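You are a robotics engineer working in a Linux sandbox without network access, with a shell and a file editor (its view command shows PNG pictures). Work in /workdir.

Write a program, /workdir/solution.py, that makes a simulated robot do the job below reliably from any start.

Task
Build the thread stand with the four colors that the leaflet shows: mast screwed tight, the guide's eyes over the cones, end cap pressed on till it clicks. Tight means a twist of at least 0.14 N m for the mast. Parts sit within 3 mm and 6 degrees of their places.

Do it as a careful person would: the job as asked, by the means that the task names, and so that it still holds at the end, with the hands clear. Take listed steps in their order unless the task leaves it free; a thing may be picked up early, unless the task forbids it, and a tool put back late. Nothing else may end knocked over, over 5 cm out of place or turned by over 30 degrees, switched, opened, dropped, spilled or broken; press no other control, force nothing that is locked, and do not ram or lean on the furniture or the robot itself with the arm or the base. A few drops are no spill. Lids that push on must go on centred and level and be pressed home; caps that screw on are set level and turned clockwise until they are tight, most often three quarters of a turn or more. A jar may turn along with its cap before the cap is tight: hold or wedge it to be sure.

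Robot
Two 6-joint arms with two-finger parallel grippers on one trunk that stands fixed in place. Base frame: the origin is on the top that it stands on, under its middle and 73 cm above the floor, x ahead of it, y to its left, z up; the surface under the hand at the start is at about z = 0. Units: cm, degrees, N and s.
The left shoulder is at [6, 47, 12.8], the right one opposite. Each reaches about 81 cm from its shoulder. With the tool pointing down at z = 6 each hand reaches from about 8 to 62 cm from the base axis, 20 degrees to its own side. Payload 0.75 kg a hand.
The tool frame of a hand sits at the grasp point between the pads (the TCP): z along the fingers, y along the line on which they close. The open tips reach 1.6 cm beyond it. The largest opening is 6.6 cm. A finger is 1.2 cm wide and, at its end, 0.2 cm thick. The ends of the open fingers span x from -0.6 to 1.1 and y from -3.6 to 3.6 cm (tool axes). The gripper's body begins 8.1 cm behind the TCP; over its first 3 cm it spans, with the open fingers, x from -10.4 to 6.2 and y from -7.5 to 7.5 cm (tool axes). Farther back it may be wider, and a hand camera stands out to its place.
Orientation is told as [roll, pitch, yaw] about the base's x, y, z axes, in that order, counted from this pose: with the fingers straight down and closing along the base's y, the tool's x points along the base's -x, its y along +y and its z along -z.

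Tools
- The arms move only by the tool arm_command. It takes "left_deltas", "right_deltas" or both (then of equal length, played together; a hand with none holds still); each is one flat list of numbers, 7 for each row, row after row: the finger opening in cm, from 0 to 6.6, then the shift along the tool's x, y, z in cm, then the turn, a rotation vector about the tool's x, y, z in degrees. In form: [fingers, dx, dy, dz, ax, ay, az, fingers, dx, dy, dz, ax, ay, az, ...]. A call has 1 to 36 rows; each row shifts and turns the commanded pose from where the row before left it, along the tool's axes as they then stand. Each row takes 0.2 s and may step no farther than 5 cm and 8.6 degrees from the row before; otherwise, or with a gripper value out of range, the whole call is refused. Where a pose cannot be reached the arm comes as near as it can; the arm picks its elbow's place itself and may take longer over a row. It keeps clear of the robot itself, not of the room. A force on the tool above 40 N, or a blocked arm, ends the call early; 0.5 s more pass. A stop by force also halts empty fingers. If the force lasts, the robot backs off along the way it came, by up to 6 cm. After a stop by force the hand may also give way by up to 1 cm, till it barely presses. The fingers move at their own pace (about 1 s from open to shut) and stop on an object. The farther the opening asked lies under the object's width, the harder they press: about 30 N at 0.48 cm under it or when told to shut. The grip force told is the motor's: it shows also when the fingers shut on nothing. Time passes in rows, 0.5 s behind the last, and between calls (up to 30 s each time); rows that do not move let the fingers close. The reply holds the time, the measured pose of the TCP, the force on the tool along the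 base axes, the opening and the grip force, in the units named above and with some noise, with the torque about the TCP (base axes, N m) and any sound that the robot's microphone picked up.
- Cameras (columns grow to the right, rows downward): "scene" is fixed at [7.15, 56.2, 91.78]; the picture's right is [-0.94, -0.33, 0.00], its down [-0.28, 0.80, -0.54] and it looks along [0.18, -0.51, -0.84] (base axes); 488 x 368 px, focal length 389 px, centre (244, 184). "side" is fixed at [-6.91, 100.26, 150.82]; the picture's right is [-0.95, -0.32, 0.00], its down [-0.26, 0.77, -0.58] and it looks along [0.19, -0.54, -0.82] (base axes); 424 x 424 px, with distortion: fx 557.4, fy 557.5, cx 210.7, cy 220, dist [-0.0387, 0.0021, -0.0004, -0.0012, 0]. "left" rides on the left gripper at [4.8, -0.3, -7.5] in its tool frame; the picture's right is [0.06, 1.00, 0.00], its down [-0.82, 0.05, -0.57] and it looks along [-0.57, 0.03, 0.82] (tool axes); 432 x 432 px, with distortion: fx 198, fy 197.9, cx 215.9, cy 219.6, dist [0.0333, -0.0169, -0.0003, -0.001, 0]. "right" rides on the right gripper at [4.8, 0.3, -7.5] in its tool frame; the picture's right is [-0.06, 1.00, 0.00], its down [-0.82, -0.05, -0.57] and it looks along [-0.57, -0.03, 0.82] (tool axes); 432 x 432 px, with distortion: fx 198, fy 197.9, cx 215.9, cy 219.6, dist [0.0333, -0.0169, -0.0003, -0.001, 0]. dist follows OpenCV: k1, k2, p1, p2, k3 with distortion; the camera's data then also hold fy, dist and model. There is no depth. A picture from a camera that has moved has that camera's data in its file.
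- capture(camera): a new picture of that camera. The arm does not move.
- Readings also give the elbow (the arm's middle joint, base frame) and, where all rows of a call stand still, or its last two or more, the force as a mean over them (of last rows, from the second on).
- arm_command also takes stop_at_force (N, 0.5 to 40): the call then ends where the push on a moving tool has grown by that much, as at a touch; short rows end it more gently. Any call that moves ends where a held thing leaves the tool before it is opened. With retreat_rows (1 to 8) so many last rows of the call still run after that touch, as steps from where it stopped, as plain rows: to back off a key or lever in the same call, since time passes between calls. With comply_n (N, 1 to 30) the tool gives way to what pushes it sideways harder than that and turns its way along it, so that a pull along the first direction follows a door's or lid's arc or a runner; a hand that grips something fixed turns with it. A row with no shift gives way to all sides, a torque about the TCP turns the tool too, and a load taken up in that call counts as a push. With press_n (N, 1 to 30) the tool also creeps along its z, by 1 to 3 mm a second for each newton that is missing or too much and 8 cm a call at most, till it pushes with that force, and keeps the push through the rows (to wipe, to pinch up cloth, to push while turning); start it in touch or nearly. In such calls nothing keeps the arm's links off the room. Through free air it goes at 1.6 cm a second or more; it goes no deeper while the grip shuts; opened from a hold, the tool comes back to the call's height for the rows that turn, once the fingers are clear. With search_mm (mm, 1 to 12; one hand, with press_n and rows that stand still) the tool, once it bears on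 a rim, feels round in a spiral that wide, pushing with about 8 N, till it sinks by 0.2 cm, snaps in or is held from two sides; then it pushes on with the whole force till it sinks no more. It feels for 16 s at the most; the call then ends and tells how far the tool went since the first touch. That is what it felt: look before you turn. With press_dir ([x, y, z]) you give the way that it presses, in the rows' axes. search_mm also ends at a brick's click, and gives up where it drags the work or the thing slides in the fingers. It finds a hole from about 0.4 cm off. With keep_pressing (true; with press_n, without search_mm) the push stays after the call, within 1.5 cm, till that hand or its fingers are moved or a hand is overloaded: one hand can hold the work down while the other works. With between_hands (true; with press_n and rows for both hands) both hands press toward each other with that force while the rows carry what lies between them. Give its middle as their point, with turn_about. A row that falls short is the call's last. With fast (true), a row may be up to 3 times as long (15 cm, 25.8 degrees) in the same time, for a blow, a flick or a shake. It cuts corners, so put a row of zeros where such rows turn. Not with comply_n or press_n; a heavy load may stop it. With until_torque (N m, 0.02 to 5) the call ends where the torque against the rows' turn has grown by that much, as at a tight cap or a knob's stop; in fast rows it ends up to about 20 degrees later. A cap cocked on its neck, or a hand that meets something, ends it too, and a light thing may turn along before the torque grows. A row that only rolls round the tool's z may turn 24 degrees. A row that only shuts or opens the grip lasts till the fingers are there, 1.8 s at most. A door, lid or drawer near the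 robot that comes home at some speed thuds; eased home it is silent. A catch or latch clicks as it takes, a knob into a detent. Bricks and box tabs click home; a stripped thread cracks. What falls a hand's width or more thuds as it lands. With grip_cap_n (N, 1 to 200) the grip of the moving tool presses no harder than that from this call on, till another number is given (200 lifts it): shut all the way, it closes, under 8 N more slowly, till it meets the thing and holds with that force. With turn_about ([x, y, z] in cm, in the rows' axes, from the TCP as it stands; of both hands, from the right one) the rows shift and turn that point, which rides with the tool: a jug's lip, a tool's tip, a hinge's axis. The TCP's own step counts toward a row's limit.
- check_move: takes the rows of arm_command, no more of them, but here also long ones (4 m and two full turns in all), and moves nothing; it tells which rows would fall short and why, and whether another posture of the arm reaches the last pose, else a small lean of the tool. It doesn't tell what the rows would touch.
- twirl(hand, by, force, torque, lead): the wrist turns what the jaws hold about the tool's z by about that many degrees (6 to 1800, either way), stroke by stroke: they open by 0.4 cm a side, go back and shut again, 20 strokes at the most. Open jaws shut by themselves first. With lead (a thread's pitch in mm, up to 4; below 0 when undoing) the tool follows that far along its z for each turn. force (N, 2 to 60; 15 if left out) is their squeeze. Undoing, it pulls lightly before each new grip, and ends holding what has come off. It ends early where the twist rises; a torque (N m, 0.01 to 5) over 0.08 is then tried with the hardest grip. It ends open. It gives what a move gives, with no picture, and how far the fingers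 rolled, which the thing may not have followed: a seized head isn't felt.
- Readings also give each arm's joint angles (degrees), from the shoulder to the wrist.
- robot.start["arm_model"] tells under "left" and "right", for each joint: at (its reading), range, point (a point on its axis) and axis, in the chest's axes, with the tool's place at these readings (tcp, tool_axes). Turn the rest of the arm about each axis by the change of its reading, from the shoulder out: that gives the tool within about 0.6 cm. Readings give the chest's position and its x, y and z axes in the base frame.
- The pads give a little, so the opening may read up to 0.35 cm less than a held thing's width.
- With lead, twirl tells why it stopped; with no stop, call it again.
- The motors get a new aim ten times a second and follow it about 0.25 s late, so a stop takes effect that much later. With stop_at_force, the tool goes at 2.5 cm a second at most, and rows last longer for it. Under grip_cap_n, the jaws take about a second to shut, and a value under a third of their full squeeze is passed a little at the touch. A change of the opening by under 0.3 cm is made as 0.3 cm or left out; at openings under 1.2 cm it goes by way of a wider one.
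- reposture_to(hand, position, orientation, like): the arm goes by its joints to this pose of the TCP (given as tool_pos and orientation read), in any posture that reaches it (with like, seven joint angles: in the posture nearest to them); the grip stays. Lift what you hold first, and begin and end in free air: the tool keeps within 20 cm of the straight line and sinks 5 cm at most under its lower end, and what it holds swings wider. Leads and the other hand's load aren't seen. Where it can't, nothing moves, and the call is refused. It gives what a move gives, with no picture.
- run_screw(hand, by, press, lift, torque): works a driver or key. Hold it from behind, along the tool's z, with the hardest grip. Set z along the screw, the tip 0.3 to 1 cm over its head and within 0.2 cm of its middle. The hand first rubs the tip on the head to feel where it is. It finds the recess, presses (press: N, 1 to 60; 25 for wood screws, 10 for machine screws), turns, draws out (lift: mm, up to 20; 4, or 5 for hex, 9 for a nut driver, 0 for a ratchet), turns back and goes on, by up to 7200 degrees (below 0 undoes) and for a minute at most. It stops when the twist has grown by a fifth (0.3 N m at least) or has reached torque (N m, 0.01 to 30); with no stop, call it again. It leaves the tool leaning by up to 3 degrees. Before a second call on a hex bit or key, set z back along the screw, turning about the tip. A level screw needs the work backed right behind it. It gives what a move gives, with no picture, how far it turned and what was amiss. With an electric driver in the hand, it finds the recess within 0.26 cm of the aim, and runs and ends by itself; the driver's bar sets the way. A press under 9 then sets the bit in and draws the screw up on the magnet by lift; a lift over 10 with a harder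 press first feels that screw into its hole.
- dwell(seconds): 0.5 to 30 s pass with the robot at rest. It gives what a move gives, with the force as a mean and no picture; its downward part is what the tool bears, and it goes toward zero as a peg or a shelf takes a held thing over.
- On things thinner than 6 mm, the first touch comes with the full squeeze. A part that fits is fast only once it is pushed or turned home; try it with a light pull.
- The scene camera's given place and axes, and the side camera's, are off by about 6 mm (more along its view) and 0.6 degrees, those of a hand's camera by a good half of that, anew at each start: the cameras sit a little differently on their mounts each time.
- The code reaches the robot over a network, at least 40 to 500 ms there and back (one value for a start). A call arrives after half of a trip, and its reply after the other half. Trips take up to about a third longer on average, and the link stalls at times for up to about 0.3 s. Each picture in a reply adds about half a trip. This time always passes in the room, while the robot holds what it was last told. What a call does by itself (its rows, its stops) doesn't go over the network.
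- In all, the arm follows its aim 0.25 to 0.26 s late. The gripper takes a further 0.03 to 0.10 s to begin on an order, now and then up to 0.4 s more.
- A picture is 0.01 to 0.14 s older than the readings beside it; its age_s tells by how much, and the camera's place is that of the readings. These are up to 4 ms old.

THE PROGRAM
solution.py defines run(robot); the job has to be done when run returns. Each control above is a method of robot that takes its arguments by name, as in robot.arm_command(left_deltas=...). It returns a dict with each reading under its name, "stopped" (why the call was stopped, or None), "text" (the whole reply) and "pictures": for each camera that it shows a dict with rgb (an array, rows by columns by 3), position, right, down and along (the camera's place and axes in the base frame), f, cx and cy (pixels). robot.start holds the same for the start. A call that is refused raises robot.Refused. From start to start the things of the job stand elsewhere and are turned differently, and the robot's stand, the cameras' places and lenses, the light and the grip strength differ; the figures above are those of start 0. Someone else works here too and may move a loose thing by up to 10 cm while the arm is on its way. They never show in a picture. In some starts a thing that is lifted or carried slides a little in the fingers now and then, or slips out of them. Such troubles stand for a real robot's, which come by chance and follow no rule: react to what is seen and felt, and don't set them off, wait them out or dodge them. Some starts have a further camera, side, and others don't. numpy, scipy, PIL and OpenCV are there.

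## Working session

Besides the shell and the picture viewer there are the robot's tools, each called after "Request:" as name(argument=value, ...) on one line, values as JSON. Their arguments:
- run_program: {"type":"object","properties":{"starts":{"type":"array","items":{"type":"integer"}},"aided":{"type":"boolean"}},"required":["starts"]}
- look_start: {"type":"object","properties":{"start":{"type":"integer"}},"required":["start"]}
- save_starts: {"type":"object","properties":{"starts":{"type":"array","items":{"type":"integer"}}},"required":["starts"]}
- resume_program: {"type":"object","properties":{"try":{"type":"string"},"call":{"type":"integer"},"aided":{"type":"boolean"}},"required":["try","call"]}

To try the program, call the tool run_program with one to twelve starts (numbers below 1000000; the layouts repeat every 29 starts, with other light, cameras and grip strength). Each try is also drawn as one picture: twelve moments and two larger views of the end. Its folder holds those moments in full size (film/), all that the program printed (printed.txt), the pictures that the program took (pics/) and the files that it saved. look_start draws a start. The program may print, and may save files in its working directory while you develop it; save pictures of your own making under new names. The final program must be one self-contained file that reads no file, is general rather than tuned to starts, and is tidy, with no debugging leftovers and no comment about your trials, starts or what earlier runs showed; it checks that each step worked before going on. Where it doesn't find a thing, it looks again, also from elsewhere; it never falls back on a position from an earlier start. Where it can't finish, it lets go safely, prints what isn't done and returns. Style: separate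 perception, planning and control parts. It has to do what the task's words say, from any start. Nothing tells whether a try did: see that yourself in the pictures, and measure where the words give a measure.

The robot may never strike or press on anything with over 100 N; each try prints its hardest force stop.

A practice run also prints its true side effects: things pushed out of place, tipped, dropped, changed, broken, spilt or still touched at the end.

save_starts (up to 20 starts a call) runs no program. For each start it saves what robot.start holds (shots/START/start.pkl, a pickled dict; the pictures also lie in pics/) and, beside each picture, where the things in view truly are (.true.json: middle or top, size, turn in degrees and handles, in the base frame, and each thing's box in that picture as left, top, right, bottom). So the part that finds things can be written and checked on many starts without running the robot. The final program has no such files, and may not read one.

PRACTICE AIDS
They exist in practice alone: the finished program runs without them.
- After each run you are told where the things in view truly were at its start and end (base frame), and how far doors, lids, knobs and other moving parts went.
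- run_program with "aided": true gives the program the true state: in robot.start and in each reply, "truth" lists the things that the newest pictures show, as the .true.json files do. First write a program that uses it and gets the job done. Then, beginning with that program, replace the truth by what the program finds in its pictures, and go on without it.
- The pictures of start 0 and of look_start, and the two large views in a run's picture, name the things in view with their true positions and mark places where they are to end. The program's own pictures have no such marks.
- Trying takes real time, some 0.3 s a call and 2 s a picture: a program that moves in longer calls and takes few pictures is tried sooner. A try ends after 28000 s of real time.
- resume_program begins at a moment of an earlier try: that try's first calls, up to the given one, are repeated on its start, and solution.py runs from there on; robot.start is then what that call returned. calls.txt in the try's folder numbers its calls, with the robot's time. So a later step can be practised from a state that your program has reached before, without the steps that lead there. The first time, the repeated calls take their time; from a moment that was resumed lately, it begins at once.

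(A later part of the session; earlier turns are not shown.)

Request:
resume_program(try="030_start20", call=619)

```text
start 20: the program ran to its end; ended at 916 s after 42 calls; force stops 0; side effects: none; picture: runs/032_start20/film.png
truly, at the start (base frame, cm): cone stand base middle [29.8, 2.0, 4.8], turned -90.0 degrees; cone holder middle [42.0, 29.8, 3.0], turned 106.0 degrees; cone holder middle [40.4, 48.4, 2.6], turned -76.0 degrees; cone holder middle [34.8, 24.0, 3.0], turned -90.0 degrees; cone holder middle [45.0, 37.4, 3.0], turned -94.0 degrees; blue thread cone middle [35.0, -28.5, 6.1], turned -90.0 degrees; white thread cone middle [26.0, -19.5, 6.1], turned -90.0 degrees; black thread cone middle [35.5, -36.1, 6.1], turned -108.0 degrees; beige thread cone middle [35.0, -19.5, 6.1], turned -90.0 degrees; thread guide middle [44.3, 4.8, 1.6], turned -96.0 degrees; mast middle [27.0, 41.8, 13.8], turned -90.0 degrees; end cap middle [34.3, 32.5, 1.9], turned 180.0 degrees; green work board middle [34.5, 2.0, 0.5], turned -90.0 degrees; red thread cone middle [26.0, -28.5, 6.1], turned -90.0 degrees; leaflet middle [61.6, 16.5, 13.3], turned -88.0 degrees; peg block middle [27.0, 41.8, 2.5], turned -90.0 degrees
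truly, at the end (base frame, cm): cone stand base middle [29.8, 2.0, 4.8], turned -90.0 degrees; cone holder middle [27.3, 5.8, 4.6], turned 71.0 degrees; cone holder middle [27.3, -9.2, 4.6], turned -118.0 degrees; cone holder middle [27.4, 13.2, 4.6], turned -104.0 degrees; cone holder middle [27.3, -1.7, 4.6], turned 163.0 degrees; blue thread cone middle [27.4, 13.4, 8.1], turned -28.0 degrees; white thread cone middle [27.4, 5.9, 8.1], turned -69.0 degrees; black thread cone middle [27.2, -1.6, 8.1], turned -66.0 degrees; beige thread cone middle [27.2, -9.1, 8.1], turned -61.0 degrees; thread guide middle [30.7, 2.0, 24.4], turned -90.0 degrees; mast middle [33.5, 2.0, 15.0], turned -133.0 degrees; end cap middle [33.5, 2.0, 26.1], turned 102.0 degrees; red thread cone middle [26.0, -28.5, 6.1], turned -90.0 degrees; peg block middle [27.0, 41.8, 2.5], turned -90.0 degrees
The leaflet shows: blue, white, black, beige
The thread stand is built.
```

```bash
cd /workdir && cut -c1-170 runs/032_start20/note.txt | sed -n '/^PRESS/,$p' | grep -v "^TEXT" | head -50
```

```text
PRESS True [  5.7 -14.2  18. ]
  #639 887.3s  l n2 [33.38, 2.6, 27.42] [-0.9, -19.9, -84.2] F[-4.6, 5.2, -13.8] T[-0.31, -0.11, 0.02] g2.09/29 
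  #640 888.5s  l n2 [33.33, 2.7, 27.73] [-0.9, -19.8, -84.3] F[-4.4, 5.7, -5.5] T[-0.2, -0.06, 0.02] g3.61/0 
  #641 890.3s  l n6 [32.96, 4.57, 33.24] [-0.4, -19.7, -84.9] F[-6.5, 8.6, -8.0] T[-0.12, -0.15, 0.08] g3.61/0 
 refit end cap v2 1 p[33.61  1.89 24.95] t0.1/132 y-79.2 moved [ 0.09 -0.09 -0.27] 0.95/42 
 refit base v2 1 p[29.89  1.83  0.93] t0.0/-78 y-90.3 moved [ 0.01 -0.14 -0.  ] 0.97/37 
SEATED end cap p[-0.08 -0.03 -0.13] t0.1/-138 y11.1
ALIGN
  #643 892.4s  l n5 [27.67, 10.47, 30.81] [2.8, -2.3, -88.3] F[5.6, -10.1, 5.6] T[-0.11, -0.01, -0.06] g3.12/0 
 travelled left [-0.08 -0.02  0.19]
 refit base v3 1 p[29.9   1.99  0.93] t0.0/-112 y-90.0 moved [0.01 0.16 0.  ] 0.97/112 
 refit thread guide v3 1 p[33.53  2.07 23.89] t0.7/-80 y-88.3 moved [-0.13  0.08  0.05] 0.89/165 
  #645 894.3s  l n5 [28.6, 10.66, 25.43] [-2.4, -0.5, -88.7] F[0.5, -0.7, 3.6] T[0.16, 0.01, 0.03] g3.12/0 
  #646 895.2s  l n1 [28.49, 10.87, 25.01] [-2.8, 0.2, -88.7] F[0.0, 0.9, 1.2] T[-0.13, -0.04, 0.01] g3.12/0 
  #647 896.0s  l n1 [28.41, 10.9, 25.66] [-2.4, -1.0, -88.8] F[2.8, -4.5, 0.9] T[0.17, 0.03, 0.0] g3.12/0 
  #648 896.8s  l n1 [28.35, 10.67, 25.42] [-2.8, -1.1, -88.9] F[0.6, 0.4, 0.3] T[-0.09, -0.17, 0.01] g3.12/0 
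  #649 897.7s  l n1 [28.43, 10.84, 25.16] [-2.8, -0.4, -88.9] F[0.1, -0.4, 1.4] T[-0.1, -0.06, -0.01] g3.12/0 
 settled 4 [ 0.03  0.07 -0.22]
  #650 900.1s {'grip_cap_n': 8} l n2 [28.38, 10.92, 25.03] [-3.0, 0.0, -88.8] F[-2.2, 3.0, -0.1] T[-0.2, -0.09, 0.01] g0.91/13 
  #651 901.3s {'grip_cap_n': 200} l n2 [28.38, 10.92, 25.02] [-3.0, 0.0, -88.8] F[-1.3, 3.3, -0.2] T[-0.1, -0.07, 0.01] g3.12/0 
  #652 903.1s  l n6 [28.52, 10.84, 31.02] [-2.8, 0.1, -89.4] F[-5.3, 8.5, -7.1] T[-0.1, -0.1, -0.01] g3.12/0 
 refit base v4 1 p[29.9   1.97  0.93] t0.0/-40 y-90.2 moved [ 0.01 -0.02  0.  ] 0.99/90 
 refit thread guide v4 1 p[33.51  2.03 23.85] t1.5/-35 y-89.5 moved [-0.03 -0.01 -0.04] 0.96/178 
  #654 905.0s  l n5 [28.32, 10.71, 25.53] [-3.5, -0.7, -89.2] F[6.4, -9.4, 4.2] T[0.21, 0.04, 0.05] g3.12/0 
  #655 905.8s  l n1 [28.47, 10.77, 25.49] [-3.0, -0.5, -89.1] F[6.4, -8.7, 4.3] T[0.14, 0.14, -0.01] g3.12/0 
 settled 1 [0.04 0.04 0.03]
  #656 908.3s {'grip_cap_n': 8} l n2 [28.48, 10.78, 25.5] [-2.9, -0.6, -89.1] F[3.3, -5.3, 0.7] T[-0.14, -0.02, 0.02] g0.91/13 
  #657 909.7s {'grip_cap_n': 200} l n2 [28.47, 10.79, 25.51] [-2.9, -0.6, -89.1] F[2.9, -3.8, 0.4] T[-0.19, -0.04, -0.01] g3.12/0 
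  #658 911.5s  l n6 [28.66, 10.78, 31.36] [-2.9, -0.3, -89.6] F[-6.5, 8.9, -7.5] T[-0.14, -0.09, 0.0] g3.12/0 
 refit base v5 1 p[29.91  1.99  0.93] t0.0/2 y-90.1 moved [0.01 0.02 0.  ] 0.99/90 
 refit thread guide v5 1 p[33.53  2.08 23.81] t2.1/-31 y-90.1 moved [ 0.01  0.02 -0.04] 0.95/177 
ALIGNED p[-0.09  3.62 22.87] t2.1/59 y-0.0
  #660 912.6s {'grip_cap_n': 200} l n1 [28.67, 10.77, 31.37] [-2.9, -0.3, -89.6] F[-6.0, 8.8, -8.2] T[-0.15, -0.12, 0.05] g3.12/0 r n1 [24.32, -36.15, 33.43] [1.1, 0.0, 1
  #661 915.9s  l n13 [24.3, 35.88, 33.38] [-2.6, -1.0, -19.6] F[4.0, -2.3, 4.8] T[0.02, 0.16, -0.04] g3.12/0 
 travelled left [-0.29  0.08  0.4 ]
CALLS 661 MB 149 cpu 3.35
```

```bash
cd /workdir && ls && wc -l src/*.py && cat dev/dry.py && cat dev/sum.sh
```

```text
dev
pics
runs
shots
solution.py
src
src_old
src_old_023
src_old_029
src_old_030
start0
v
    14 src/00_head.py
   165 src/10_geometry.py
   155 src/20_models.py
   370 src/30_camera.py
   176 src/40_fit.py
   187 src/50_find.py
   152 src/55_room.py
   147 src/60_space.py
   299 src/65_plan.py
   168 src/70_control.py
   191 src/80_worker.py
   249 src/85_job.py
    18 src/90_run.py
  2291 total
"""Kinematic dry run of the planning on all layouts."""
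from t17 import *
import traceback
KN={'cone stand base':BASE,'cone holder':HOLDER,'mast':MAST,'peg block':PEG_BLOCK,'end cap':CAP,'thread guide':GUIDE,'leaflet':LEAFLET,**{c+' thread cone':CONES[c] for c in THREAD_COLOURS}}
def parts_of(s):
    T=truth(s); out=[]; tb=[t for t in T if t['name']=='green work board'][0]
    for t in T:
        sh=KN.get(t['name'])
        if sh is None: continue
        x,y,z=t['centre']; z0=t['foot_top_z'][0]; tilt=t.get('tilt',0)
        if sh is LEAFLET: p=flat_pose(x,y,0,t['yaw']+90)@Pose((-9.9,0,0))
        elif sh is BASE:
            p=flat_pose(x,y,.9,t['yaw']); p=p.turned([0,-tilt,0],np.array([21,y,.9])); p=p.shifted(np.r_[(np.array([x,y,z])-p(sh.middle))[:2],0])
        elif sh is GUIDE: p=flat_pose(x,y,z0,t['yaw'])@Pose((0,2.85,0))
        elif sh is PEG_BLOCK: p=flat_pose(x,y,z0,t['yaw'])
        elif tilt>45:
            p=Pose(R=rot(UP*(AZ+(94 if sh is CAP else -81)))@rot([0,tilt,0])); g=.9*(abs(y-tb['centre'][1])<45 and abs(x-34.5)<13.5); p=p.shifted(np.array([x,y,0])-p(sh.middle)*[1,1,0]); p=p.raised(g-p(sh.corners)[:,2].min())
        elif tilt>0:
            p=Pose(R=rot([-tilt*np.sign(y),0,0])); p=p.shifted(np.array([x,y,z])-p(sh.middle))
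        else: p=flat_pose(x,y,z0)
        out.append(Part(sh,p))
    return tb['centre'],out
class Robot: pass
class DryHands(Hands):
    def send(self,rows,**o): return False
    def follow(self,paths,speed=3.5,free=True,**o):
        for a,p in paths.items():
            self.rows+=len(a.paced(p,speed))+3; a.read_q=p[-1]-self.calibration.offsets(a.hand,p[-1]); a.opening=a.grip or a.opening
            if a.load and a.load.shape in(MAST,GUIDE):
                t=max((a.place(q)[0]@a.load.pose).tilt for q in p)
                if t>15: log.append('tilt%d'%t)
        if 'until_torque' in o: self.turn+=1; return self.turn>2
    def set_grip(self,a,o,**k): a.grip=o; a.opening=o or self.w
class V: pass
class Dry(Assembler):
    def look(self,a): v=V(); v.tool=a.pose; return v
    def pick(self,part,arm,hold,tool,lift):
        self.hands.w=hold.width; log.append('%s%d'%(arm.hand[0].upper(),hold.lean)+('h' if part.shape is GUIDE and hold.width>2 else 'b' if part.shape is GUIDE and hold.width<1 else '')); super().pick(part,arm,hold,tool,lift)
    def insert(self,arm,step,tool):
        q=arm.solve(tool.raised(step.handling.entry+HOVER)); c=Planner(self.room,self.arms,step).fitting(arm,held(arm.load,arm.width))[0]
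        if c>6: log.append('(c%d e%d)'%(c,q[2]))
        super().insert(arm,step,tool)
    def put_down(self,arm,tool): log.append('>(%d,%d)'%tuple(tool.p[:2])); super().put_down(arm,tool)
    def press(self,*a): self.hands.heard='snap'; return True
    def tighten(self,arm,path): log.append('screw %s%d/%d'%(arm.hand[0].upper(),angle_between(arm.pose.axis,-self.room.one(BASE).pose.axis),10*len(path))); return True
    def inspect(self,part):
        arm=min(self.arms,key=lambda arm:flat_distance(arm.chain.shoulder,part.middle)); self.park(self.hands.other(arm)); arm.grip=6.6
        P=side_views(self.space(arm),part.middle); log.append('i%d'%len(P))
        for p in P: self.travel(arm,p)
    def start_thread(self,arm): q=arm.pose; super().start_thread(arm); self.hands.turn=0; log.append('t%d'%np.linalg.norm(rotvec(q.R.T@arm.pose.R)))
    def screw(self): self.hands.w=2.5; super().screw()
Room.refit=lambda *a:True
_route=Space.route
def route(self,a,b,c):
    r=_route(self,a,b,c)
    if r is None: log.append('!%.0f'%c)
    return r
Space.route=route
AZ=0
if __name__=='__main__':
  for s in [int(a) for a in sys.argv[1:]] or [s for s in range(29) if s!=22]:
    r=Robot(); r.start=pickle.load(open(f'/workdir/shots/{s}/start.pkl','rb')); log=[]; t0=time.time()
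    d=Dry(r); H=d.hands; H.__class__=DryHands; H.rows=0; H.turn=0; b,d.room.parts=parts_of(s); H.calibration.x[-3:]=b[0],b[1],0
    for a in d.arms: a.read_q=a.solve(mirrored(a,OUTER_SURVEY[-1],d.board_shift()))
    try:
        for st in assembly_steps(['blue','white','black','beige']):
            log.append('|'+{HOLDER:'',MAST:'M ',GUIDE:'G ',CAP:'C '}.get(st.shape,'c')); d.do(st)
        d.clear_hands(None)
    except Trouble as e: log.append('TROUBLE '+str(e))
    print(s,'%.0fs/%.0fs'%(time.time()-t0,H.rows*.2),''.join(l if l[0] in '|>' or l[0] in 'LR' else ' '+l for l in log),flush=True)
#!/bin/bash
for d in /workdir/runs/$1_start*; do echo -n "$(basename $d) "; grep -h "^STEP\|^FEEL\|^LOWER\|TROUBLE\|TIGHTEN\|PRESS\|PUTDOWN\|CRASH" $d/note.txt | awk '/^STEP/{printf " |%s:",$2;next} /^FEEL/{printf "%s",($2=="True"?"+":"-");next} /^LOWER/{printf "%s",($2=="True"?"":"L");next} /^PUTDOWN/{printf ">";next} /^TROUBLE/{printf "!";next} {printf "%s%s",substr($1,1,1),substr($2,1,1)}'; echo " $(grep -h CALLS $d/note.txt)"; grep -h "TROUBLE\|REFUSED" $d/note.txt | cut -c1-110 | sed "s/'outer', //g" | uniq -c | head -8; done
```

```bash
cd /workdir && cat src/85_job.py src/90_run.py
```

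```text
# ======================================================================================
# Control: the assembly
# ======================================================================================
TIGHT = 0.27  # N m as read at the wrist, with its friction; the mast needs 0.14
FEELING_STEP = 0.22
ALIGNED = 1.6  # degrees between the guide's bar and the row of cones


def has_slid(before, after):
    """Whether two poses of a held part differ by more than their measuring does."""
    change = before.inverse() @ after
    return abs(change.p[2]) > 0.4 or change.tilt > 6


class Assembler(Worker):
    """Fits the parts to the base."""

    def aim(self, arm, step):
        """Looks at the load and at what it goes onto: its pose on the seat, as this arm reckons places."""
        room, hover, view, support = self.room, arm.pose, self.look(arm), self.room.one(step.support)
        for turn, shift in enumerate(peeks(self.space(arm), view, support)):
            if turn or shift.any():
                self.slide(arm, hover, hover.shifted(shift))
                view = self.look(arm)
            if step.support is not BASE:
                room.refit(room.one(BASE), [view])
            if room.refit(support, [view]):
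                break
        else:
            raise Trouble(f"the {step.support.name} is not where it was")
        seat = Pose(support.pose(step.on_support), room.one(BASE).pose.R)
        seat, held = arm.pose @ view.tool.inverse() @ seat, arm.pose @ arm.load.pose
        return Pose(seat.p, swing(held.axis, seat.axis) @ held.R) if step.shape.spins else seat

    def feel(self, arm, top, up, play):
        """Lowers the load in small steps, keeping its foot centred, past the tool pose `top` at which it
        meets its pin. Returns whether it went on, and how far off centre it was when it last went freely."""
        foot, q = arm.load.pose.p, arm.solve(top)
        if q is None:
            raise Trouble("the pin is out of reach")
        down = arm.steer(q, foot) @ -up
        self.hands.follow({arm: np.array([arm.q, q - HOVER * down, q - 1.0 * down])}, 1.0)
        lag, pauses, miss = 0.0, 5, arm.pose(foot) - top(foot)
        while lag < (0.25 if miss @ up < 0.12 else 0.7) and miss @ up > -0.5:
            height, side = miss @ up, miss - up * (miss @ up)
            if lag < 0.1 or height > 0.12:
                offset = side
            pause = pauses > 0 and np.linalg.norm(side) > 0.65 * play and 0.02 < height < 0.4
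            pauses, step = pauses - pause, 0.0 if pause else FEELING_STEP
            self.hands.nudge(arm, -side - up * step, foot)
            miss = arm.pose(foot) - top(foot)
            sunk = height - miss @ up
            lag = 0.0 if sunk > 0.6 * FEELING_STEP else max(0.0, lag + 0.73 * step - sunk)
        return miss @ up <= -0.5, offset

    def lower(self, arm, seat):
        """Takes a load that has gone onto its pin down to its seat; tells whether it got there."""
        before = arm.load.pose
        self.look(arm)
        if arm.load.doubted or has_slid(before, arm.load.pose):
            return False
        side = seat.local(arm.pose(before.p))[:2]
        self.slide(arm, seat @ Pose((*side, -0.3)) @ before.inverse(), speed=0.9, free=False)
        return seat.local(arm.pose(before.p))[2] < 0.8

    def press(self, arm, down):
        """Presses the load home with a growing force; tells whether it clicked."""
        q = arm.q
        for force in range(3, 34, 3):
            if self.clicked():
                break
            self.hands.send({arm: arm.rows([q + arm.bend(q, down * force)]) + arm.still(2)})
        return self.clicked()

    def clicked(self):
        return "snap" in self.hands.heard or "click" in self.hands.heard

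    def start_thread(self, arm):
        """Turns the mast that has just been set on its stud, so that the thread holds it upright."""
        mast = arm.pose @ arm.load.pose
        tools = strokes(Space(self.room, arm, arm.opening), mast.shifted(-0.15 * mast.axis), arm.load.pose.inverse())[0]
        if len(tools) > 1:
            self.hands.follow({arm: np.array([arm.solve(tool) for tool in tools[:17]])}, 3.0, free=False, until_torque=0.1)

    def insert(self, arm, step, tool):
        """Puts the load on its seat, feeling round for the pin if it misses, unless it slides in the fingers."""
        handling, up, planned = step.handling, self.room.one(BASE).pose.axis, arm.load.pose
        high = tool.shifted(up * (handling.entry + 2 * HOVER))
        self.travel(arm, high if self.space(arm).posture(high) is not None else high.shifted(-up * HOVER))
        search, self.hands.heard = Search(handling.play), ""
        for _ in range(20):
            seat, aimed = self.aim(arm, step), search.likeliest()
            if arm.load.doubted or has_slid(planned, arm.load.pose):
                return
            top = (seat @ arm.load.pose.inverse()).shifted(aimed + up * handling.entry)
            on, offset = self.feel(arm, top, up, handling.play)
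            if on and self.lower(arm, seat) and (step.shape is not CAP or self.press(arm, -up)):
                break
            search.missed(aimed + offset)
            self.slide(arm, arm.pose.shifted(up * (HOVER + (top.p - arm.pose.p) @ up)), speed=1.0)
        else:
            raise Trouble(f"the {step.shape.name} does not go onto its pin")
        if step.shape is MAST:
            self.start_thread(arm)
        base = self.room.one(BASE)
        view = self.release(arm, Pose(self.room.one(step.support).pose(step.on_support), seat.R))
        self.room.refit(base, [view])

    def seated(self, step):
        """Whether the step's part is on its seat; from then on it moves with the base."""
        base = self.room.one(BASE).pose
        for part in self.room.all(step.shape):
            if step.accepts(base, part.pose) and (step.shape is not CAP or self.clicked()):
                part.seat = base.inverse() @ part.pose
                return True
        return False

    def fit(self, step):
        """Brings a part to its seat, from wherever it lies or is held."""
        for _ in range(8):
            if self.seated(step):
                return
            if not any(arm.load for arm in self.arms):
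                if step.shape is CAP:
                    self.inspect(self.room.one(CAP))
                planner = Planner(self.room, self.arms, step)
                part, *how = planner.grasp()
                self.pick(part, *how, planner.lift(part.pose))
            for arm in [arm for arm in self.arms if arm.load]:
                self.park(self.hands.other(arm))
                planner, hold = Planner(self.room, self.arms, step), held(arm.load, arm.width)
                tool, final = (planner.aside(arm, hold), False) if arm.load.doubted else planner.destination(arm, hold)
                if final:
                    self.insert(arm, step, tool)
                else:
                    self.put_down(arm, tool)
        raise Trouble(f"the {step.shape.name} does not sit right")

    def tighten(self, arm, path):
        """Turns on in small steps with the hardest grip; tells whether the mast got tight."""
        twists = []
        for q in joint_steps(path, 2)[1:]:
            self.hands.send({arm: arm.rows([q]) + arm.still(2)})
            twists.append(-arm.torque @ arm.pose.axis)
            if twists[-1] >= TIGHT or sum(twist > 0.7 * TIGHT for twist in twists) >= 4:
                return True
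            if len(twists) >= 8 and max(twists[-3:]) < 0.1:
                break
        return False

    def screw(self):
        """Turns the mast home stroke by stroke with a light grip, then tight with a hard one."""
        room, hands = self.room, self.hands
        mast, base = room.one(MAST), room.one(BASE)
        arm, hold = screwing_plan(room, self.arms, mast)
        self.park(hands.other(arm))
        arm.grip, space = hold.wide, Space(room, arm, hold.wide, ignore=mast)
        tools = stroke(space, mast.pose, hold.pose)
        self.travel(arm, space.backed(tools[len(tools) // 2]))
        view = self.look(arm)
        if not (room.refit(base, [view]) and room.refit(mast, [view])):
            raise Trouble("the mast is not where it was")
        axis = arm.pose @ view.tool.inverse() @ thread_axis(base.pose, mast.pose)
        tools = stroke(space, axis, hold.pose)
        path = np.array([arm.solve(tool) for tool in tools])
        at, turned, snug, tight = len(tools) // 2, 0, False, False
        self.slide(arm, tools[at])
        while not tight and turned < 9 * 360:
            hands.follow({arm: np.vstack([arm.q, path[at::-1]])}, 4.2)
            self.settle(arm, tools[0], 0.12)
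            hands.set_grip(arm, 0, grip_cap_n=200 if snug else 12)
            if abs(arm.opening - hold.width) > 0.7:
                raise Trouble("the fingers did not close on the mast as they should")
            own = path - path[0] + arm.q
            if snug:
                tight = snug = self.tighten(arm, own)
            else:
                snug = hands.follow({arm: own}, 4.2, free=False, until_torque=0.1)
            at = int(joint_distance(path, arm.q).argmin())
            turned += 10 * at
            hands.relax(arm)
            hands.set_grip(arm, hold.wide, grip_cap_n=200)
            arm.resume()
        self.back_off(arm)
        room.place(mast, base.pose @ Pose(BOSS + UP * MAST_SEATED))
        view = self.look(arm)
        if not (room.refit(base, [view]) and room.refit(mast, [view]) and tight):
            raise Trouble("the mast does not get tight")

    def align_guide(self):
        """Checks that the guide's eyes are over the cones. If not, the fingers shut where its bar should be."""
        room, hands = self.room, self.hands
        guide, base = room.one(GUIDE), room.one(BASE)
        arm, hold = bar_plan(room, self.arms, guide)
        self.park(hands.other(arm))
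        arm.grip = hold.wide
        self.travel(arm, self.space(arm).backed(guide.pose @ hold.pose))
        for tolerance in (ALIGNED, ALIGNED, ALIGNED, 2 * ALIGNED):
            view = self.look(arm)
            room.refit(base, [view])
            if not room.refit(guide, [view]):
                raise Trouble("the thread guide is not where it was")
            if abs(guide.seat.yaw) < tolerance:
                return
            tool = arm.pose @ view.tool.inverse() @ guide.pose @ flat_pose(0, 0, 0, -guide.seat.yaw) @ hold.pose
            self.slide(arm, tool)
            self.settle(arm, tool, 0.1)
            hands.set_grip(arm, 0, grip_cap_n=8)
            hands.set_grip(arm, hold.wide, grip_cap_n=200)
            self.back_off(arm)
        raise Trouble("the guide's eyes are not over the cones")

    def do(self, step):
        self.fit(step)
        if step.shape is MAST:
            self.screw()
        elif step.shape is CAP:
            self.align_guide()

    def read_leaflet(self):
        """Surveys the table until all parts are found and the leaflet's colours are plain."""
        views = self.first_survey()
        for turn in range(1, 5):
            leaflets = self.room.all(LEAFLET)
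            colours = read_colours(views, leaflets[0].pose, self.room.parts) if leaflets else None
            if colours and (turn > 2 or all(len(self.room.all(shape)) >= count for shape, count in INVENTORY.items())):
                return colours
            views = views + self.survey(turn)
        raise Trouble("the leaflet can't be read")

    def persist(self, step, troubles):
        """Does a step; after trouble it looks over the table and takes the step up from what it sees."""
        for attempt in range(6):
            try:
                if attempt:
                    self.recover()
                    self.survey(attempt - 1, step)
                return self.do(step)
            except troubles as trouble:
                print(f"{step.shape.name}: {trouble}")
        raise Trouble(f"gave up on the {step.shape.name}")

    def clear_hands(self, step):
        """Sets down what is still held for a step, and parks both arms."""
        self.recover()
        for arm in [arm for arm in self.arms if arm.load]:
            self.put_down(arm, Planner(self.room, self.arms, step).aside(arm, held(arm.load, arm.width)))
        for arm in sorted(self.arms, key=lambda arm: abs(arm.pose.p[1])):
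            self.park(arm)
def run(robot):
    assembler, troubles = Assembler(robot), (Trouble, robot.Refused)
    steps = None
    try:
        colours = assembler.read_leaflet()
        print("The leaflet shows:", ", ".join(colours))
        steps = assembly_steps(colours)
        while steps:
            assembler.persist(steps[0], troubles)
            steps.pop(0)
        print("The thread stand is built.")
    except troubles as trouble:
        left = "the whole stand" if steps is None else ", ".join(step.shape.name for step in steps)
        print(f"Stopped: {trouble}. Not done: {left}.")
    try:
        assembler.clear_hands(steps[0] if steps else None)
    except troubles as trouble:
        print(f"The hands are not parked: {trouble}.")
```

```bash
cd /workdir && cat src/65_plan.py src/80_worker.py
```

```text
# ======================================================================================
# Planning: steps, holds and relays
# ======================================================================================
LIFT = 4.0
HOVER = 1.6


class Hold:
    """The tool's pose on a part, the part's width between the pads, and how little it is liked."""

    def __init__(self, pose, width, cost=0.0):
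        self.pose, self.width = pose, width
        self.lean = angle_between(pose.axis, -UP)
        self.cost = cost + (self.lean / 15) ** 2
        self.wide, self.loose = min(width + 2.1, FULL_OPENING), min(width + 1.4, FULL_OPENING)


def held(load, width):
    """The hold that the hand has on its load."""
    pose = load.pose.inverse()
    return Hold(flat_pose(0, 0, 0, 90 - heading(pose.R[:, 1])) @ pose if load.shape.spins else pose, width)


def round_holds(height, width, leans, back=0.0, cost=0.0):
    return [Hold(tool_pose(UP * height, 0, lean) @ Pose((0, 0, -back)), width, cost) for lean in leans]


def guide_holds(y, width, cost=0.0):
    """Holds across the guide's stem or hub, as low as the finger tips allow. The camera should look
    at it steeply and from the hub's side, or else the bar hides much."""
    holds = []
    for yaw, lean in itertools.product((90, -90), np.radians(range(-40, 41, 10))):
        pose = tool_pose((0, y, 0.25 + 1.6 * np.cos(lean) + 0.65 * abs(np.sin(lean))), yaw, np.degrees(lean))
        flatness = max(0, np.degrees(lean) - 10) / 12
        holds.append(Hold(pose, width, cost + flatness ** 2 + (1 + flatness) * (yaw == 90)))
    return holds


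class Handling:
    """How a sort of part is held and fitted. It meets its pin `entry` above its seat and goes on if it is
    within `play` of it, in a hold that leans by `lean` at most. Set down tipped by up to `slack`, it rights
    itself. `relay` is the cost of setting it down on its way."""

    def __init__(self, holds, entry, play, lean, slack, relay=6.0):
        self.holds, self.entry, self.play, self.lean, self.slack, self.relay = holds, entry, play, lean, slack, relay


HANDLING = {
    HOLDER: Handling(round_holds(2.4, 3.8, (0, 10, 20, 30, 40), 0.2) + round_holds(2.0, 3.9, (-60, 60)), 6.2, 0.18, 43, 22),
    MAST: Handling(round_holds(19.6, 2.5, (0, 8, 15, 22, 30)), 0.86, 0.11, 36, 0, relay=40.0),
    GUIDE: Handling(guide_holds(-2.9, 1.2) + guide_holds(0.0, 2.6, 3.0), 2.55, 0.14, 50, 0),
    CAP: Handling(round_holds(1.0, 2.1, (0, 10, 20, 30), 1.05) + round_holds(1.0, 2.1, (-55, 55), 1.05), 1.15, 0.16, 38, 22),
    **{cone: Handling(round_holds(7.2, 4.4, (0, 10, 20, 30, 40, 48)) + round_holds(6.5, 4.4, (-52, -44, 44, 52), cost=1.0),
                      5.75, 0.5, 58, 8) for cone in CONES.values()},
}


class Search:
    """Where a pin may really be, as offsets from where it is seen, after each miss."""
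    OFFSETS = block(np.linspace(-0.8, 0.8, 41), np.linspace(-0.8, 0.8, 41), (0,))

    def __init__(self, play):
        self.play, self.odds = play, (1 + np.sum(self.OFFSETS ** 2, 1) / (1.5 * play) ** 2) ** -2

    def missed(self, offset):
        self.odds *= 1 - 0.7 * np.exp(-np.sum((self.OFFSETS - offset)[:, :2] ** 2, 1) / self.play ** 2)

    def likeliest(self):
        return self.OFFSETS[ndimage.gaussian_filter(self.odds.reshape(41, 41), 2.5).argmax()]


class Step:
    """Fitting one part: its seat on the base, and the part that it goes onto."""

    def __init__(self, shape, on_support, support=BASE, support_seat=(0, 0, 0)):
        self.shape, self.on_support, self.support = shape, on_support, support
        self.seat, self.handling = Pose(on_support + support_seat), HANDLING[shape]

    def stations(self, base):
        """Poses of the part on its pin, from the seat upward."""
        return [base @ self.seat.raised(height) for height in np.arange(0, self.handling.entry, 1.0)]

    def accepts(self, base, pose):
        """Whether a part at this pose sits on the seat."""
        at = (base @ self.seat).inverse() @ pose
        wobble = 0.06 * self.seat.p[2]
        return (np.hypot(*at.p[:2]) < 0.45 + wobble and -0.9 < at.p[2] < 0.45
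                and at.tilt < (4 if self.shape is MAST else 9) and (self.shape.spins or abs(at.yaw) < 2.5))


def assembly_steps(colours):
    """The leaflet's steps in their order. The mast's seat is the start of its thread."""
    mast = BOSS + UP * MAST_SEATED
    return ([Step(HOLDER, pin + UP * 0.1) for pin in PINS]
            + [Step(CONES[colour], pin + UP * 0.55) for colour, pin in zip(colours, PINS)]
            + [Step(MAST, BOSS + UP * MAST_STARTED), Step(GUIDE, UP * COLLAR[1], MAST, mast),
               Step(CAP, UP * HUB_HEIGHT, GUIDE, mast + UP * COLLAR[1])])


def look_alikes(shape, pose, count=24):
    """The poses in which a part looks just as in this one."""
    if not shape.spins:
        return [pose]
    plain = Pose(pose.p, rot(UP * heading(pose.axis)) @ rot([0, pose.tilt, 0]))
    return [plain @ flat_pose(0, 0, 0, 360 * k / count) for k in range(count)]


def cheapest(options):
    return min(options, key=lambda option: option[0], default=(np.inf,))


class Planner:
    """Finds the easiest way to bring a part to its seat: straight there, or by way of a free spot,
    where it changes hands or holds."""

    def __init__(self, room, arms, step):
        self.room, self.arms, self.step, self.shape = room, arms, step, step.shape
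        self.seat = room.one(BASE).pose @ step.seat
        self.candidates = [part for part in room.all(self.shape) if not part.seat]
        self.lone = self.candidates[0] if len(self.candidates) == 1 else None
        self.space = functools.cache(lambda arm, opening, ignore: Space(room, arm, opening, ignore=ignore))
        self.fitting, self.from_spot = functools.cache(self._fitting), functools.cache(self._from_spot)

    def lift(self, pose):
        """The shift that frees a part, also from its pin."""
        on_pin = np.hypot(*self.seat.local(pose.p)[:2]) < 2 and self.seat.local(pose.p)[2] > -1
        return self.seat.axis * (self.step.handling.entry + HOVER) if on_pin else UP * LIFT

    def taking(self, arm, hold, pose, part, count=24, limit=np.inf):
        """(cost, tool pose) for picking a part up."""
        tools = [alike @ hold.pose for alike in look_alikes(self.shape, pose, count)]
        options = [((pose.tilt > 45) * (angle_between(tool.axis, -UP) / 25) ** 2, tool)
                   for tool in tools if abs(tool.R[2, 1]) < 0.4 and tool.axis[2] < -0.6]
        return self.space(arm, hold.wide, part).best(options, self.lift(pose), limit)

    def _fitting(self, arm, hold):
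        """(cost, tool pose) for putting a held part on its seat."""
        if hold.lean > self.step.handling.lean:
            return np.inf, None
        options = [(hold.cost, alike @ hold.pose) for alike in look_alikes(self.shape, self.seat)]
        return self.space(arm, hold.loose, self.lone).best(options, self.seat.axis * (self.step.handling.entry + HOVER))

    def setting(self, arm, hold, spot, limit):
        """(cost, tool pose) for setting a held part down on a spot, tipped if the hold leans far."""
        tipped = min(self.step.handling.slack, max(0, hold.lean - 36)) * np.sign(hold.pose.axis[0])
        pose = Pose(R=rot([0, tipped, 0]))
        tips = (pose @ hold.pose)(finger_shape(round(hold.loose, 1)).corners)
        tool = pose.raised(-min(pose(self.shape.corners)[:, 2].min(), tips[:, 2].min() - 0.1)) @ hold.pose
        options = [(hold.cost / 4, alike @ tool) for alike in look_alikes(self.shape, spot, 12)]
        return self.space(arm, hold.loose, self.lone).best(options, UP * LIFT, limit)

    def spots(self):
        """Poses on the board, or on the table before it, with room all round; the nearest to the seat first."""
        board, obstacles = self.room.board, self.space(self.arms[0], FULL_OPENING, self.lone).obstacles
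        found, yaws = [], [0] if self.shape.spins else range(0, 360, 30)
        for x, y, yaw in itertools.product((-21, -18, -9, -6, -3, 0, 3, 6, 9), range(-36, 37, 4), yaws):
            pose = board @ flat_pose(x, y, 0, yaw)
            outline = pose(self.shape.corners[::3] * [1, 1, 0])[:, None] + ring(1.5, 0.0, count=4)
            ground = ground_height(board, outline)
            pose.p[2] = ground.max()
            if np.ptp(ground) == 0 and outline[..., 0].min() > 9 and self.shape.distance(pose.local(obstacles)) > 2.0:
                found.append(pose)
        return sorted(found, key=lambda pose: flat_distance(pose.p, self.seat.p))

    def finishes(self):
        """The arms and holds that can fit the part, the best first: (cost, arm, hold)."""
        options = [(self.fitting(arm, hold)[0], arm, hold) for arm in self.arms for hold in self.step.handling.holds]
        return sorted((option for option in options if option[0] < np.inf), key=lambda option: option[0])

    def _from_spot(self, spot):
        best = self.finishes[0][0] + 12
        for cost, arm, hold in self.finishes:
            if cost < best:
                best = min(best, cost + self.taking(arm, hold, spot, self.lone, 12, best - cost)[0])
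        return best if best < self.finishes[0][0] + 12 else np.inf

    def relaying(self, arm, hold, limit):
        """(cost, tool pose) for setting a held part down so that it gets to its seat from there."""
        best = (np.inf, None)
        floor = self.step.handling.relay + self.finishes[0][0] if self.finishes else np.inf
        for spot in self.spots if floor < limit else ():
            bound = min(limit, best[0] - 0.5) - floor
            cost, tool = self.setting(arm, hold, spot, bound) if bound > 0 else (np.inf, None)
            if tool:
                best = cheapest([best, (cost + self.step.handling.relay + self.from_spot(spot), tool)])
        return best

    def destination(self, arm, hold):
        """Where to take a held part: (tool pose, whether that is its seat)."""
        cost, tool = self.fitting(arm, hold)
        relay = self.relaying(arm, hold, cost - 1)
        if min(cost, relay[0]) == np.inf:
            return self.aside(arm, hold), False
        return (relay[1], False) if relay[0] < cost - 1 else (tool, True)

    def aside(self, arm, hold):
        """A tool pose that sets a held part down on any free spot."""
        for spot in self.spots:
            tool = self.setting(arm, hold, spot, np.inf)[1]
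            if tool:
                return tool
        raise Trouble(f"there is no room to set the {self.shape.name} down")

    def grasp(self):
        """Which part to pick up and how: (part, arm, hold, tool pose)."""
        takes = [(*self.taking(arm, hold, part.pose, part), part, arm, hold)
                 for part in self.candidates for arm in self.arms for hold in self.step.handling.holds]
        takes = sorted((take for take in takes if take[1]), key=lambda take: take[0] + take[4].cost / 4)
        best = cheapest((cost + self.fitting(arm, hold)[0], part, arm, hold, tool) for cost, tool, part, arm, hold in takes)
        tried = set()
        for cost, tool, part, arm, hold in takes:
            if (arm, hold) not in tried:
                tried.add((arm, hold))
                best = cheapest([best, (cost + self.relaying(arm, hold, best[0] - cost - 0.5)[0], part, arm, hold, tool)])
        if best[0] == np.inf:
            raise Trouble(f"there is no {self.shape.name} that can be brought to its seat")
        return best[1:]


def thread_axis(base, mast):
    """The frame that the mast turns in, from where its collar is seen, half way down the thread."""
    collar = base.local(mast(UP * np.mean(COLLAR)))
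    return base @ Pose((*collar[:2], BOSS[2] + (MAST_STARTED + MAST_SEATED) / 2))


def strokes(space, axis, hold):
    """The clockwise turns, in steps of 10 degrees, that a hand can make round the mast: lists of tool poses."""
    runs, last = [[]], None
    for angle in range(0, 720, 10):
        tool = axis @ flat_pose(0, 0, 0, -angle) @ hold
        q = space.posture(tool)
        if q is None or q[2] < 27 or abs(q[3]) > 50 or abs(q[5]) > 160:
            runs, q = runs + [[]], None
        elif last is not None and np.abs(q - last).max() > 30:
            runs.append([tool])
        else:
            runs[-1].append(tool)
        last = q
    return runs


def stroke(space, axis, hold):
    return max(strokes(space, axis, hold), key=len)


def screwing_plan(room, arms, mast):
    """The arm and the hold that turn the mast best: (arm, hold)."""
    options = []
    for arm, hold in itertools.product(arms, round_holds(19.6, 2.5, (0, 4, 8, 12, 16, 22, 30))):
        space = Space(room, arm, hold.wide, ignore=mast)
        tools = stroke(space, mast.pose, hold.pose)
        if len(tools) > 5 and space.backed(tools[len(tools) // 2]):
            worst = max(strain(space.posture(tool) * [1, 1, 1, 1, 1, 0]) for tool in tools)
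            options.append((40 / len(tools) + hold.lean / 5 + worst, arm, hold))
    if not options:
        raise Trouble("no hand can turn the mast")
    return cheapest(options)[1:]


def bar_plan(room, arms, guide):
    """The arm and the hold that best grip the fitted guide near an end of its bar: (arm, hold)."""
    holds = [Hold(tool_pose((x, -4.9, 1.2), yaw, lean), 1.0)
             for x in (-8.5, 8.5) for yaw in (0, 180) for lean in range(-30, 31, 15)]
    spaces = [Space(room, arm, holds[0].wide, ignore=guide) for arm in arms]
    best = cheapest((space.best([(hold.cost, guide.pose @ hold.pose)], UP)[0], space.arm, hold)
                    for space in spaces for hold in holds)
    if best[0] == np.inf:
        raise Trouble("no hand can reach the guide's bar")
    return best[1:]


def side_views(space, point):
    """Up to three tool poses from which the hand's camera sees a point from close by and from different sides."""
    outward, found = heading(point - space.arm.chain.shoulder), []
    for side in (-70, 0, 70):
        tools = [tool_pose(point, outward + side + turn, lean) @ Pose((-1, 0, -back))
                 for turn in (-20, 0, 20) for lean in (10, 25, 40) for back in (8, 12)]
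        options = [(strain(q) + abs(tool.tilt - 155) / 15 + np.linalg.norm(tool.p - point) / 4, tool)
                   for tool in tools for q in [space.posture(tool)] if q is not None and space.gap(q) > 2.5]
        found += cheapest(options)[1:]
    return found


def peeks(space, view, part):
    """Shifts of the hand after which a part shows well past the fingers and their load, the best first."""
    def cost(shift):
        edges = outlines(view, part.shape, part.pose.shifted(-shift), in_front, [])
        return np.linalg.norm(shift) - min(sum(len(points) for points, *_ in edges), 42) / 3

    def free(shift):
        ways = [space.posture(view.tool.shifted(shift * share)) for share in (0.5, 1.0)]
        return not shift.any() or all(q is not None and space.gap(q) > 0.8 for q in ways)

    in_front = blockers(view, [])
    reaches = (2.0, 4.0) if cost(np.zeros(3)) <= -14 else (1.5, 3.0, 4.5, 6.0, 8.0)
    shifts = np.vstack([np.zeros(3)] + [ring(reach, 0.0, count=int(3 * reach)) for reach in reaches])
    return itertools.islice(filter(free, sorted(shifts, key=cost)), 5)
# ======================================================================================
# Control: looking, picking and placing
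# ======================================================================================
# Tool poses (x, y, z, yaw, lean) of the left hand, mirrored for the right one, that overlook the table.
INNER_SURVEY = [(27, 17, 30, -35, 0), (31, 19, 30, -80, -12), (30, 24, 30, 100, 0)]
OUTER_SURVEY = [(26, 20, 30, 10, 15), (35, 30, 30, -20, -7), (36, 38, 31, 80, -5), (30, 47, 31, 30, -10),
                (38, 50, 30, -70, 12)]
PARKING = [(25, 36, 33, -20, 0), (24, 28, 35, -35, 0), (30, 44, 35, -10, 0), (32, 32, 38, -25, 0)]
EMPTY = 0.4  # fingers shut farther than this hold nothing


def mirrored(arm, spot, shift=(0, 0, 0)):
    x, y, z, yaw, lean = spot
    side = 1 if arm.hand == "left" else -1
    return tool_pose(np.array([x, side * y, z]) + shift, side * yaw, lean)


class Worker:
    """Single moves of the hands among the parts."""

    def __init__(self, robot):
        self.hands = Hands(robot)
        self.arms, self.room = self.hands.arms, Room(self.hands.calibration)

    def space(self, arm):
        return Space(self.room, arm, max(arm.grip, arm.opening), arm.load, extra=[self.hands.other(arm).cloud()])

    def travel(self, arm, pose):
        space, goal = self.space(arm), arm.solve(pose)
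        if goal is not None and space.gap(goal, low=True) > 0.3:
            for clearance, speed in ((3.5, 3.6), (1.5, 2.2)):
                path = space.route(arm.q, goal, clearance)
                if path is not None:
                    self.hands.follow({arm: path}, speed)
                    return
        raise Trouble(f"there is no free way for the {arm.hand} hand")

    def slide(self, arm, *poses, speed=2.0, free=True):
        """Moves along straight lines."""
        path = [arm.line(start, goal) for start, goal in zip((arm.pose,) + poses, poses)]
        self.hands.follow({arm: np.vstack(path)}, speed, free)

    def settle(self, arm, pose, tolerance):
        """Brings the fingers to where a pose has them, within a tolerance sideways."""
        for _ in range(4):
            miss = pose.p - arm.pose.p
            if np.hypot(*miss[:2]) < tolerance and abs(miss[2]) < 0.2:
                return
            self.hands.nudge(arm, miss, (0, 0, 0))

    def park(self, arm):
        spots, space = [mirrored(arm, spot) for spot in PARKING], self.space(arm)
        if min(np.linalg.norm(arm.pose.p - spot.p) for spot in spots) > 2:
            self.travel(arm, max(spots, key=lambda spot: min(space.gap(arm.solve(spot)), 4.0)))

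    def back_off(self, arm):
        space = self.space(arm)
        pose = space.backed(arm.pose) or space.backed(arm.pose, BACK_OFF / 2)
        if pose:
            self.slide(arm, pose, speed=1.6, free=False)
            arm.resume()

    def look(self, arm):
        view = self.hands.look(arm)
        if arm.load:
            if arm.opening < EMPTY:
                raise Trouble(f"the {arm.load.shape.name} has slipped out of the fingers")
            if fit_load(view, arm.load, self.room.parts):
                arm.width = arm.opening
            arm.load.doubted = abs(arm.opening - arm.width) > 0.15
        self.room.check(view)
        return view

    def sweep(self, arms, spots, shift, take):
        """Pictures from survey poses, which lie above everything on the table."""
        views = []
        for spot in spots:
            self.hands.follow({arm: joint_path([arm.q, arm.solve(mirrored(arm, spot, shift))]) for arm in arms}, 4.2)
            views += [take(arm) for arm in arms]
        return views

    def first_survey(self):
        """Looks over the table, calibrates the arms on the board and finds the parts."""
        hands, calibration = self.hands, self.hands.calibration
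        views = [hands.picture(arm) for arm in self.arms]
        hands.follow({arm: joint_path([arm.q, arm.q - [0, 10, 0, 0, 0, 0]]) for arm in self.arms})
        for shift in ((0, 0, 0), (2, 0, 2), (-2, 0, 1)):
            views += self.sweep(self.arms, INNER_SURVEY, np.array(shift), hands.picture)
            calibration.seed_board(views)
            views += self.sweep(self.arms, OUTER_SURVEY, shift + self.board_shift(), hands.picture)
            if calibration.solve(views) > 0.9:
                self.room.take_stock(views)
                return views
        raise Trouble("the arms can't be calibrated on the board")

    def board_shift(self):
        return np.array([0.0, np.clip(self.room.board.p[1], -10, 10), 0.0])

    def survey(self, turn, step=None):
        """Looks over the table again with the empty hands, from other places for each turn."""
        arms = [arm for arm in self.arms if not arm.load]
        shift = np.array([(0, 0, 2), (3, 0, 2), (-2, 0, 3)][turn % 3])
        for arm in sorted(self.arms, key=lambda arm: abs(arm.pose.p[1])):
            self.park(arm)
        for arm in arms:
            arm.grip = FULL_OPENING
            self.travel(arm, mirrored(arm, INNER_SURVEY[0], shift))
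        views = self.sweep(arms, INNER_SURVEY, shift, self.hands.look)
        views += self.sweep(arms, OUTER_SURVEY, shift + self.board_shift(), self.hands.look)
        self.room.take_stock(views, [arm.load.shape for arm in self.arms if arm.load], step)
        return views

    def inspect(self, part):
        """Tells from close by, and from several sides, how a small part lies."""
        arm = min(self.arms, key=lambda arm: flat_distance(arm.chain.shoulder, part.middle))
        self.park(self.hands.other(arm))
        arm.grip, views = FULL_OPENING, []
        for pose in side_views(self.space(arm), part.middle):
            self.travel(arm, pose)
            views.append(self.look(arm))
        floor = np.r_[part.middle[:2], ground_height(self.room.board, part.middle)]
        self.room.parts.remove(part)
        fit = fit_resting(views, part.shape, [part.pose] + [pose.shifted(floor) for pose in rest_poses(part.shape)], self.room)
        if not fit.holds():
            raise Trouble(f"the {part.shape.name} is not where it was")
        part.pose = fit.pose
        self.room.parts.append(part)

    def pick(self, part, arm, hold, tool, lift):
        """Picks a part up, unless a last look shows that it has to be planned anew."""
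        self.park(self.hands.other(arm))
        arm.grip, before = hold.wide, part.pose
        self.travel(arm, self.space(arm).backed(tool))
        if not self.room.refit(part, [self.look(arm)]):
            raise Trouble(f"the {part.shape.name} is not where it was")
        planned, tool = tool, part.pose @ before.inverse() @ tool
        if np.linalg.norm(tool.p - planned.p) > 1.0:
            return
        self.slide(arm, tool @ Pose((0, 0, -0.5)))
        self.settle(arm, tool, 0.18)
        self.hands.set_grip(arm, 0)
        if abs(arm.opening - hold.width) > 0.7:
            raise Trouble(f"the fingers did not close on the {part.shape.name} as they should")
        self.take_over(arm, part)
        righted = arm.pose.turned(rotvec(swing(part.pose.axis, lift)) * (part.shape is MAST), part.pose.p)
        self.slide(arm, righted, righted.shifted(lift), speed=1.2)
        self.look(arm)

    def take_over(self, arm, part):
        self.room.parts.remove(part)
        arm.load, arm.width = Part(part.shape, arm.pose.inverse() @ part.pose), arm.opening

    def release(self, arm, pose):
        """Lets go of the load, which should come to rest at a pose, and sees where it is."""
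        part = Part(arm.load.shape, pose)
        self.hands.relax(arm)
        arm.load = None
        self.room.parts.append(part)
        self.hands.set_grip(arm, arm.opening + 1.5)
        arm.resume()
        self.back_off(arm)
        view = self.look(arm)
        if not self.room.refit(part, [view]):
            raise Trouble(f"the {part.shape.name} is not where it was put")
        return view

    def put_down(self, arm, tool):
        self.travel(arm, tool.raised(LIFT))
        self.look(arm)
        ground = ground_height(self.room.board, tool.p)
        tool = tool.raised(ground - (tool @ arm.load.pose)(arm.load.shape.corners)[:, 2].min())
        self.slide(arm, tool.raised(0.6))
        self.slide(arm, tool.raised(-0.35), speed=0.5, free=False)
        pose = arm.pose @ arm.load.pose
        self.release(arm, flat_pose(*pose.p[:2], ground, pose.yaw))

    def recover(self):
        """After trouble: forgets a load that is gone, opens empty hands and draws them clear."""
        self.hands.send({arm: arm.still() for arm in self.arms}, grip_cap_n=200)
        for arm in self.arms:
            if arm.opening < EMPTY:
                arm.load = None
            if not arm.load and arm.grip == 0:
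                self.hands.relax(arm)
                self.hands.set_grip(arm, arm.opening + 2)
            if arm.load and self.space(arm).gap(arm.q) < 1:
                poses = [arm.pose.raised(height) for height in np.arange(0, HANDLING[arm.load.shape].entry + 1.5, 0.5)]
                self.slide(arm, [pose for pose in poses if arm.solve(pose) is not None][-1], speed=1.2, free=False)
            elif not arm.load and self.space(arm).gap(arm.q) < 2.5:
                self.back_off(arm)
            arm.resume()
```

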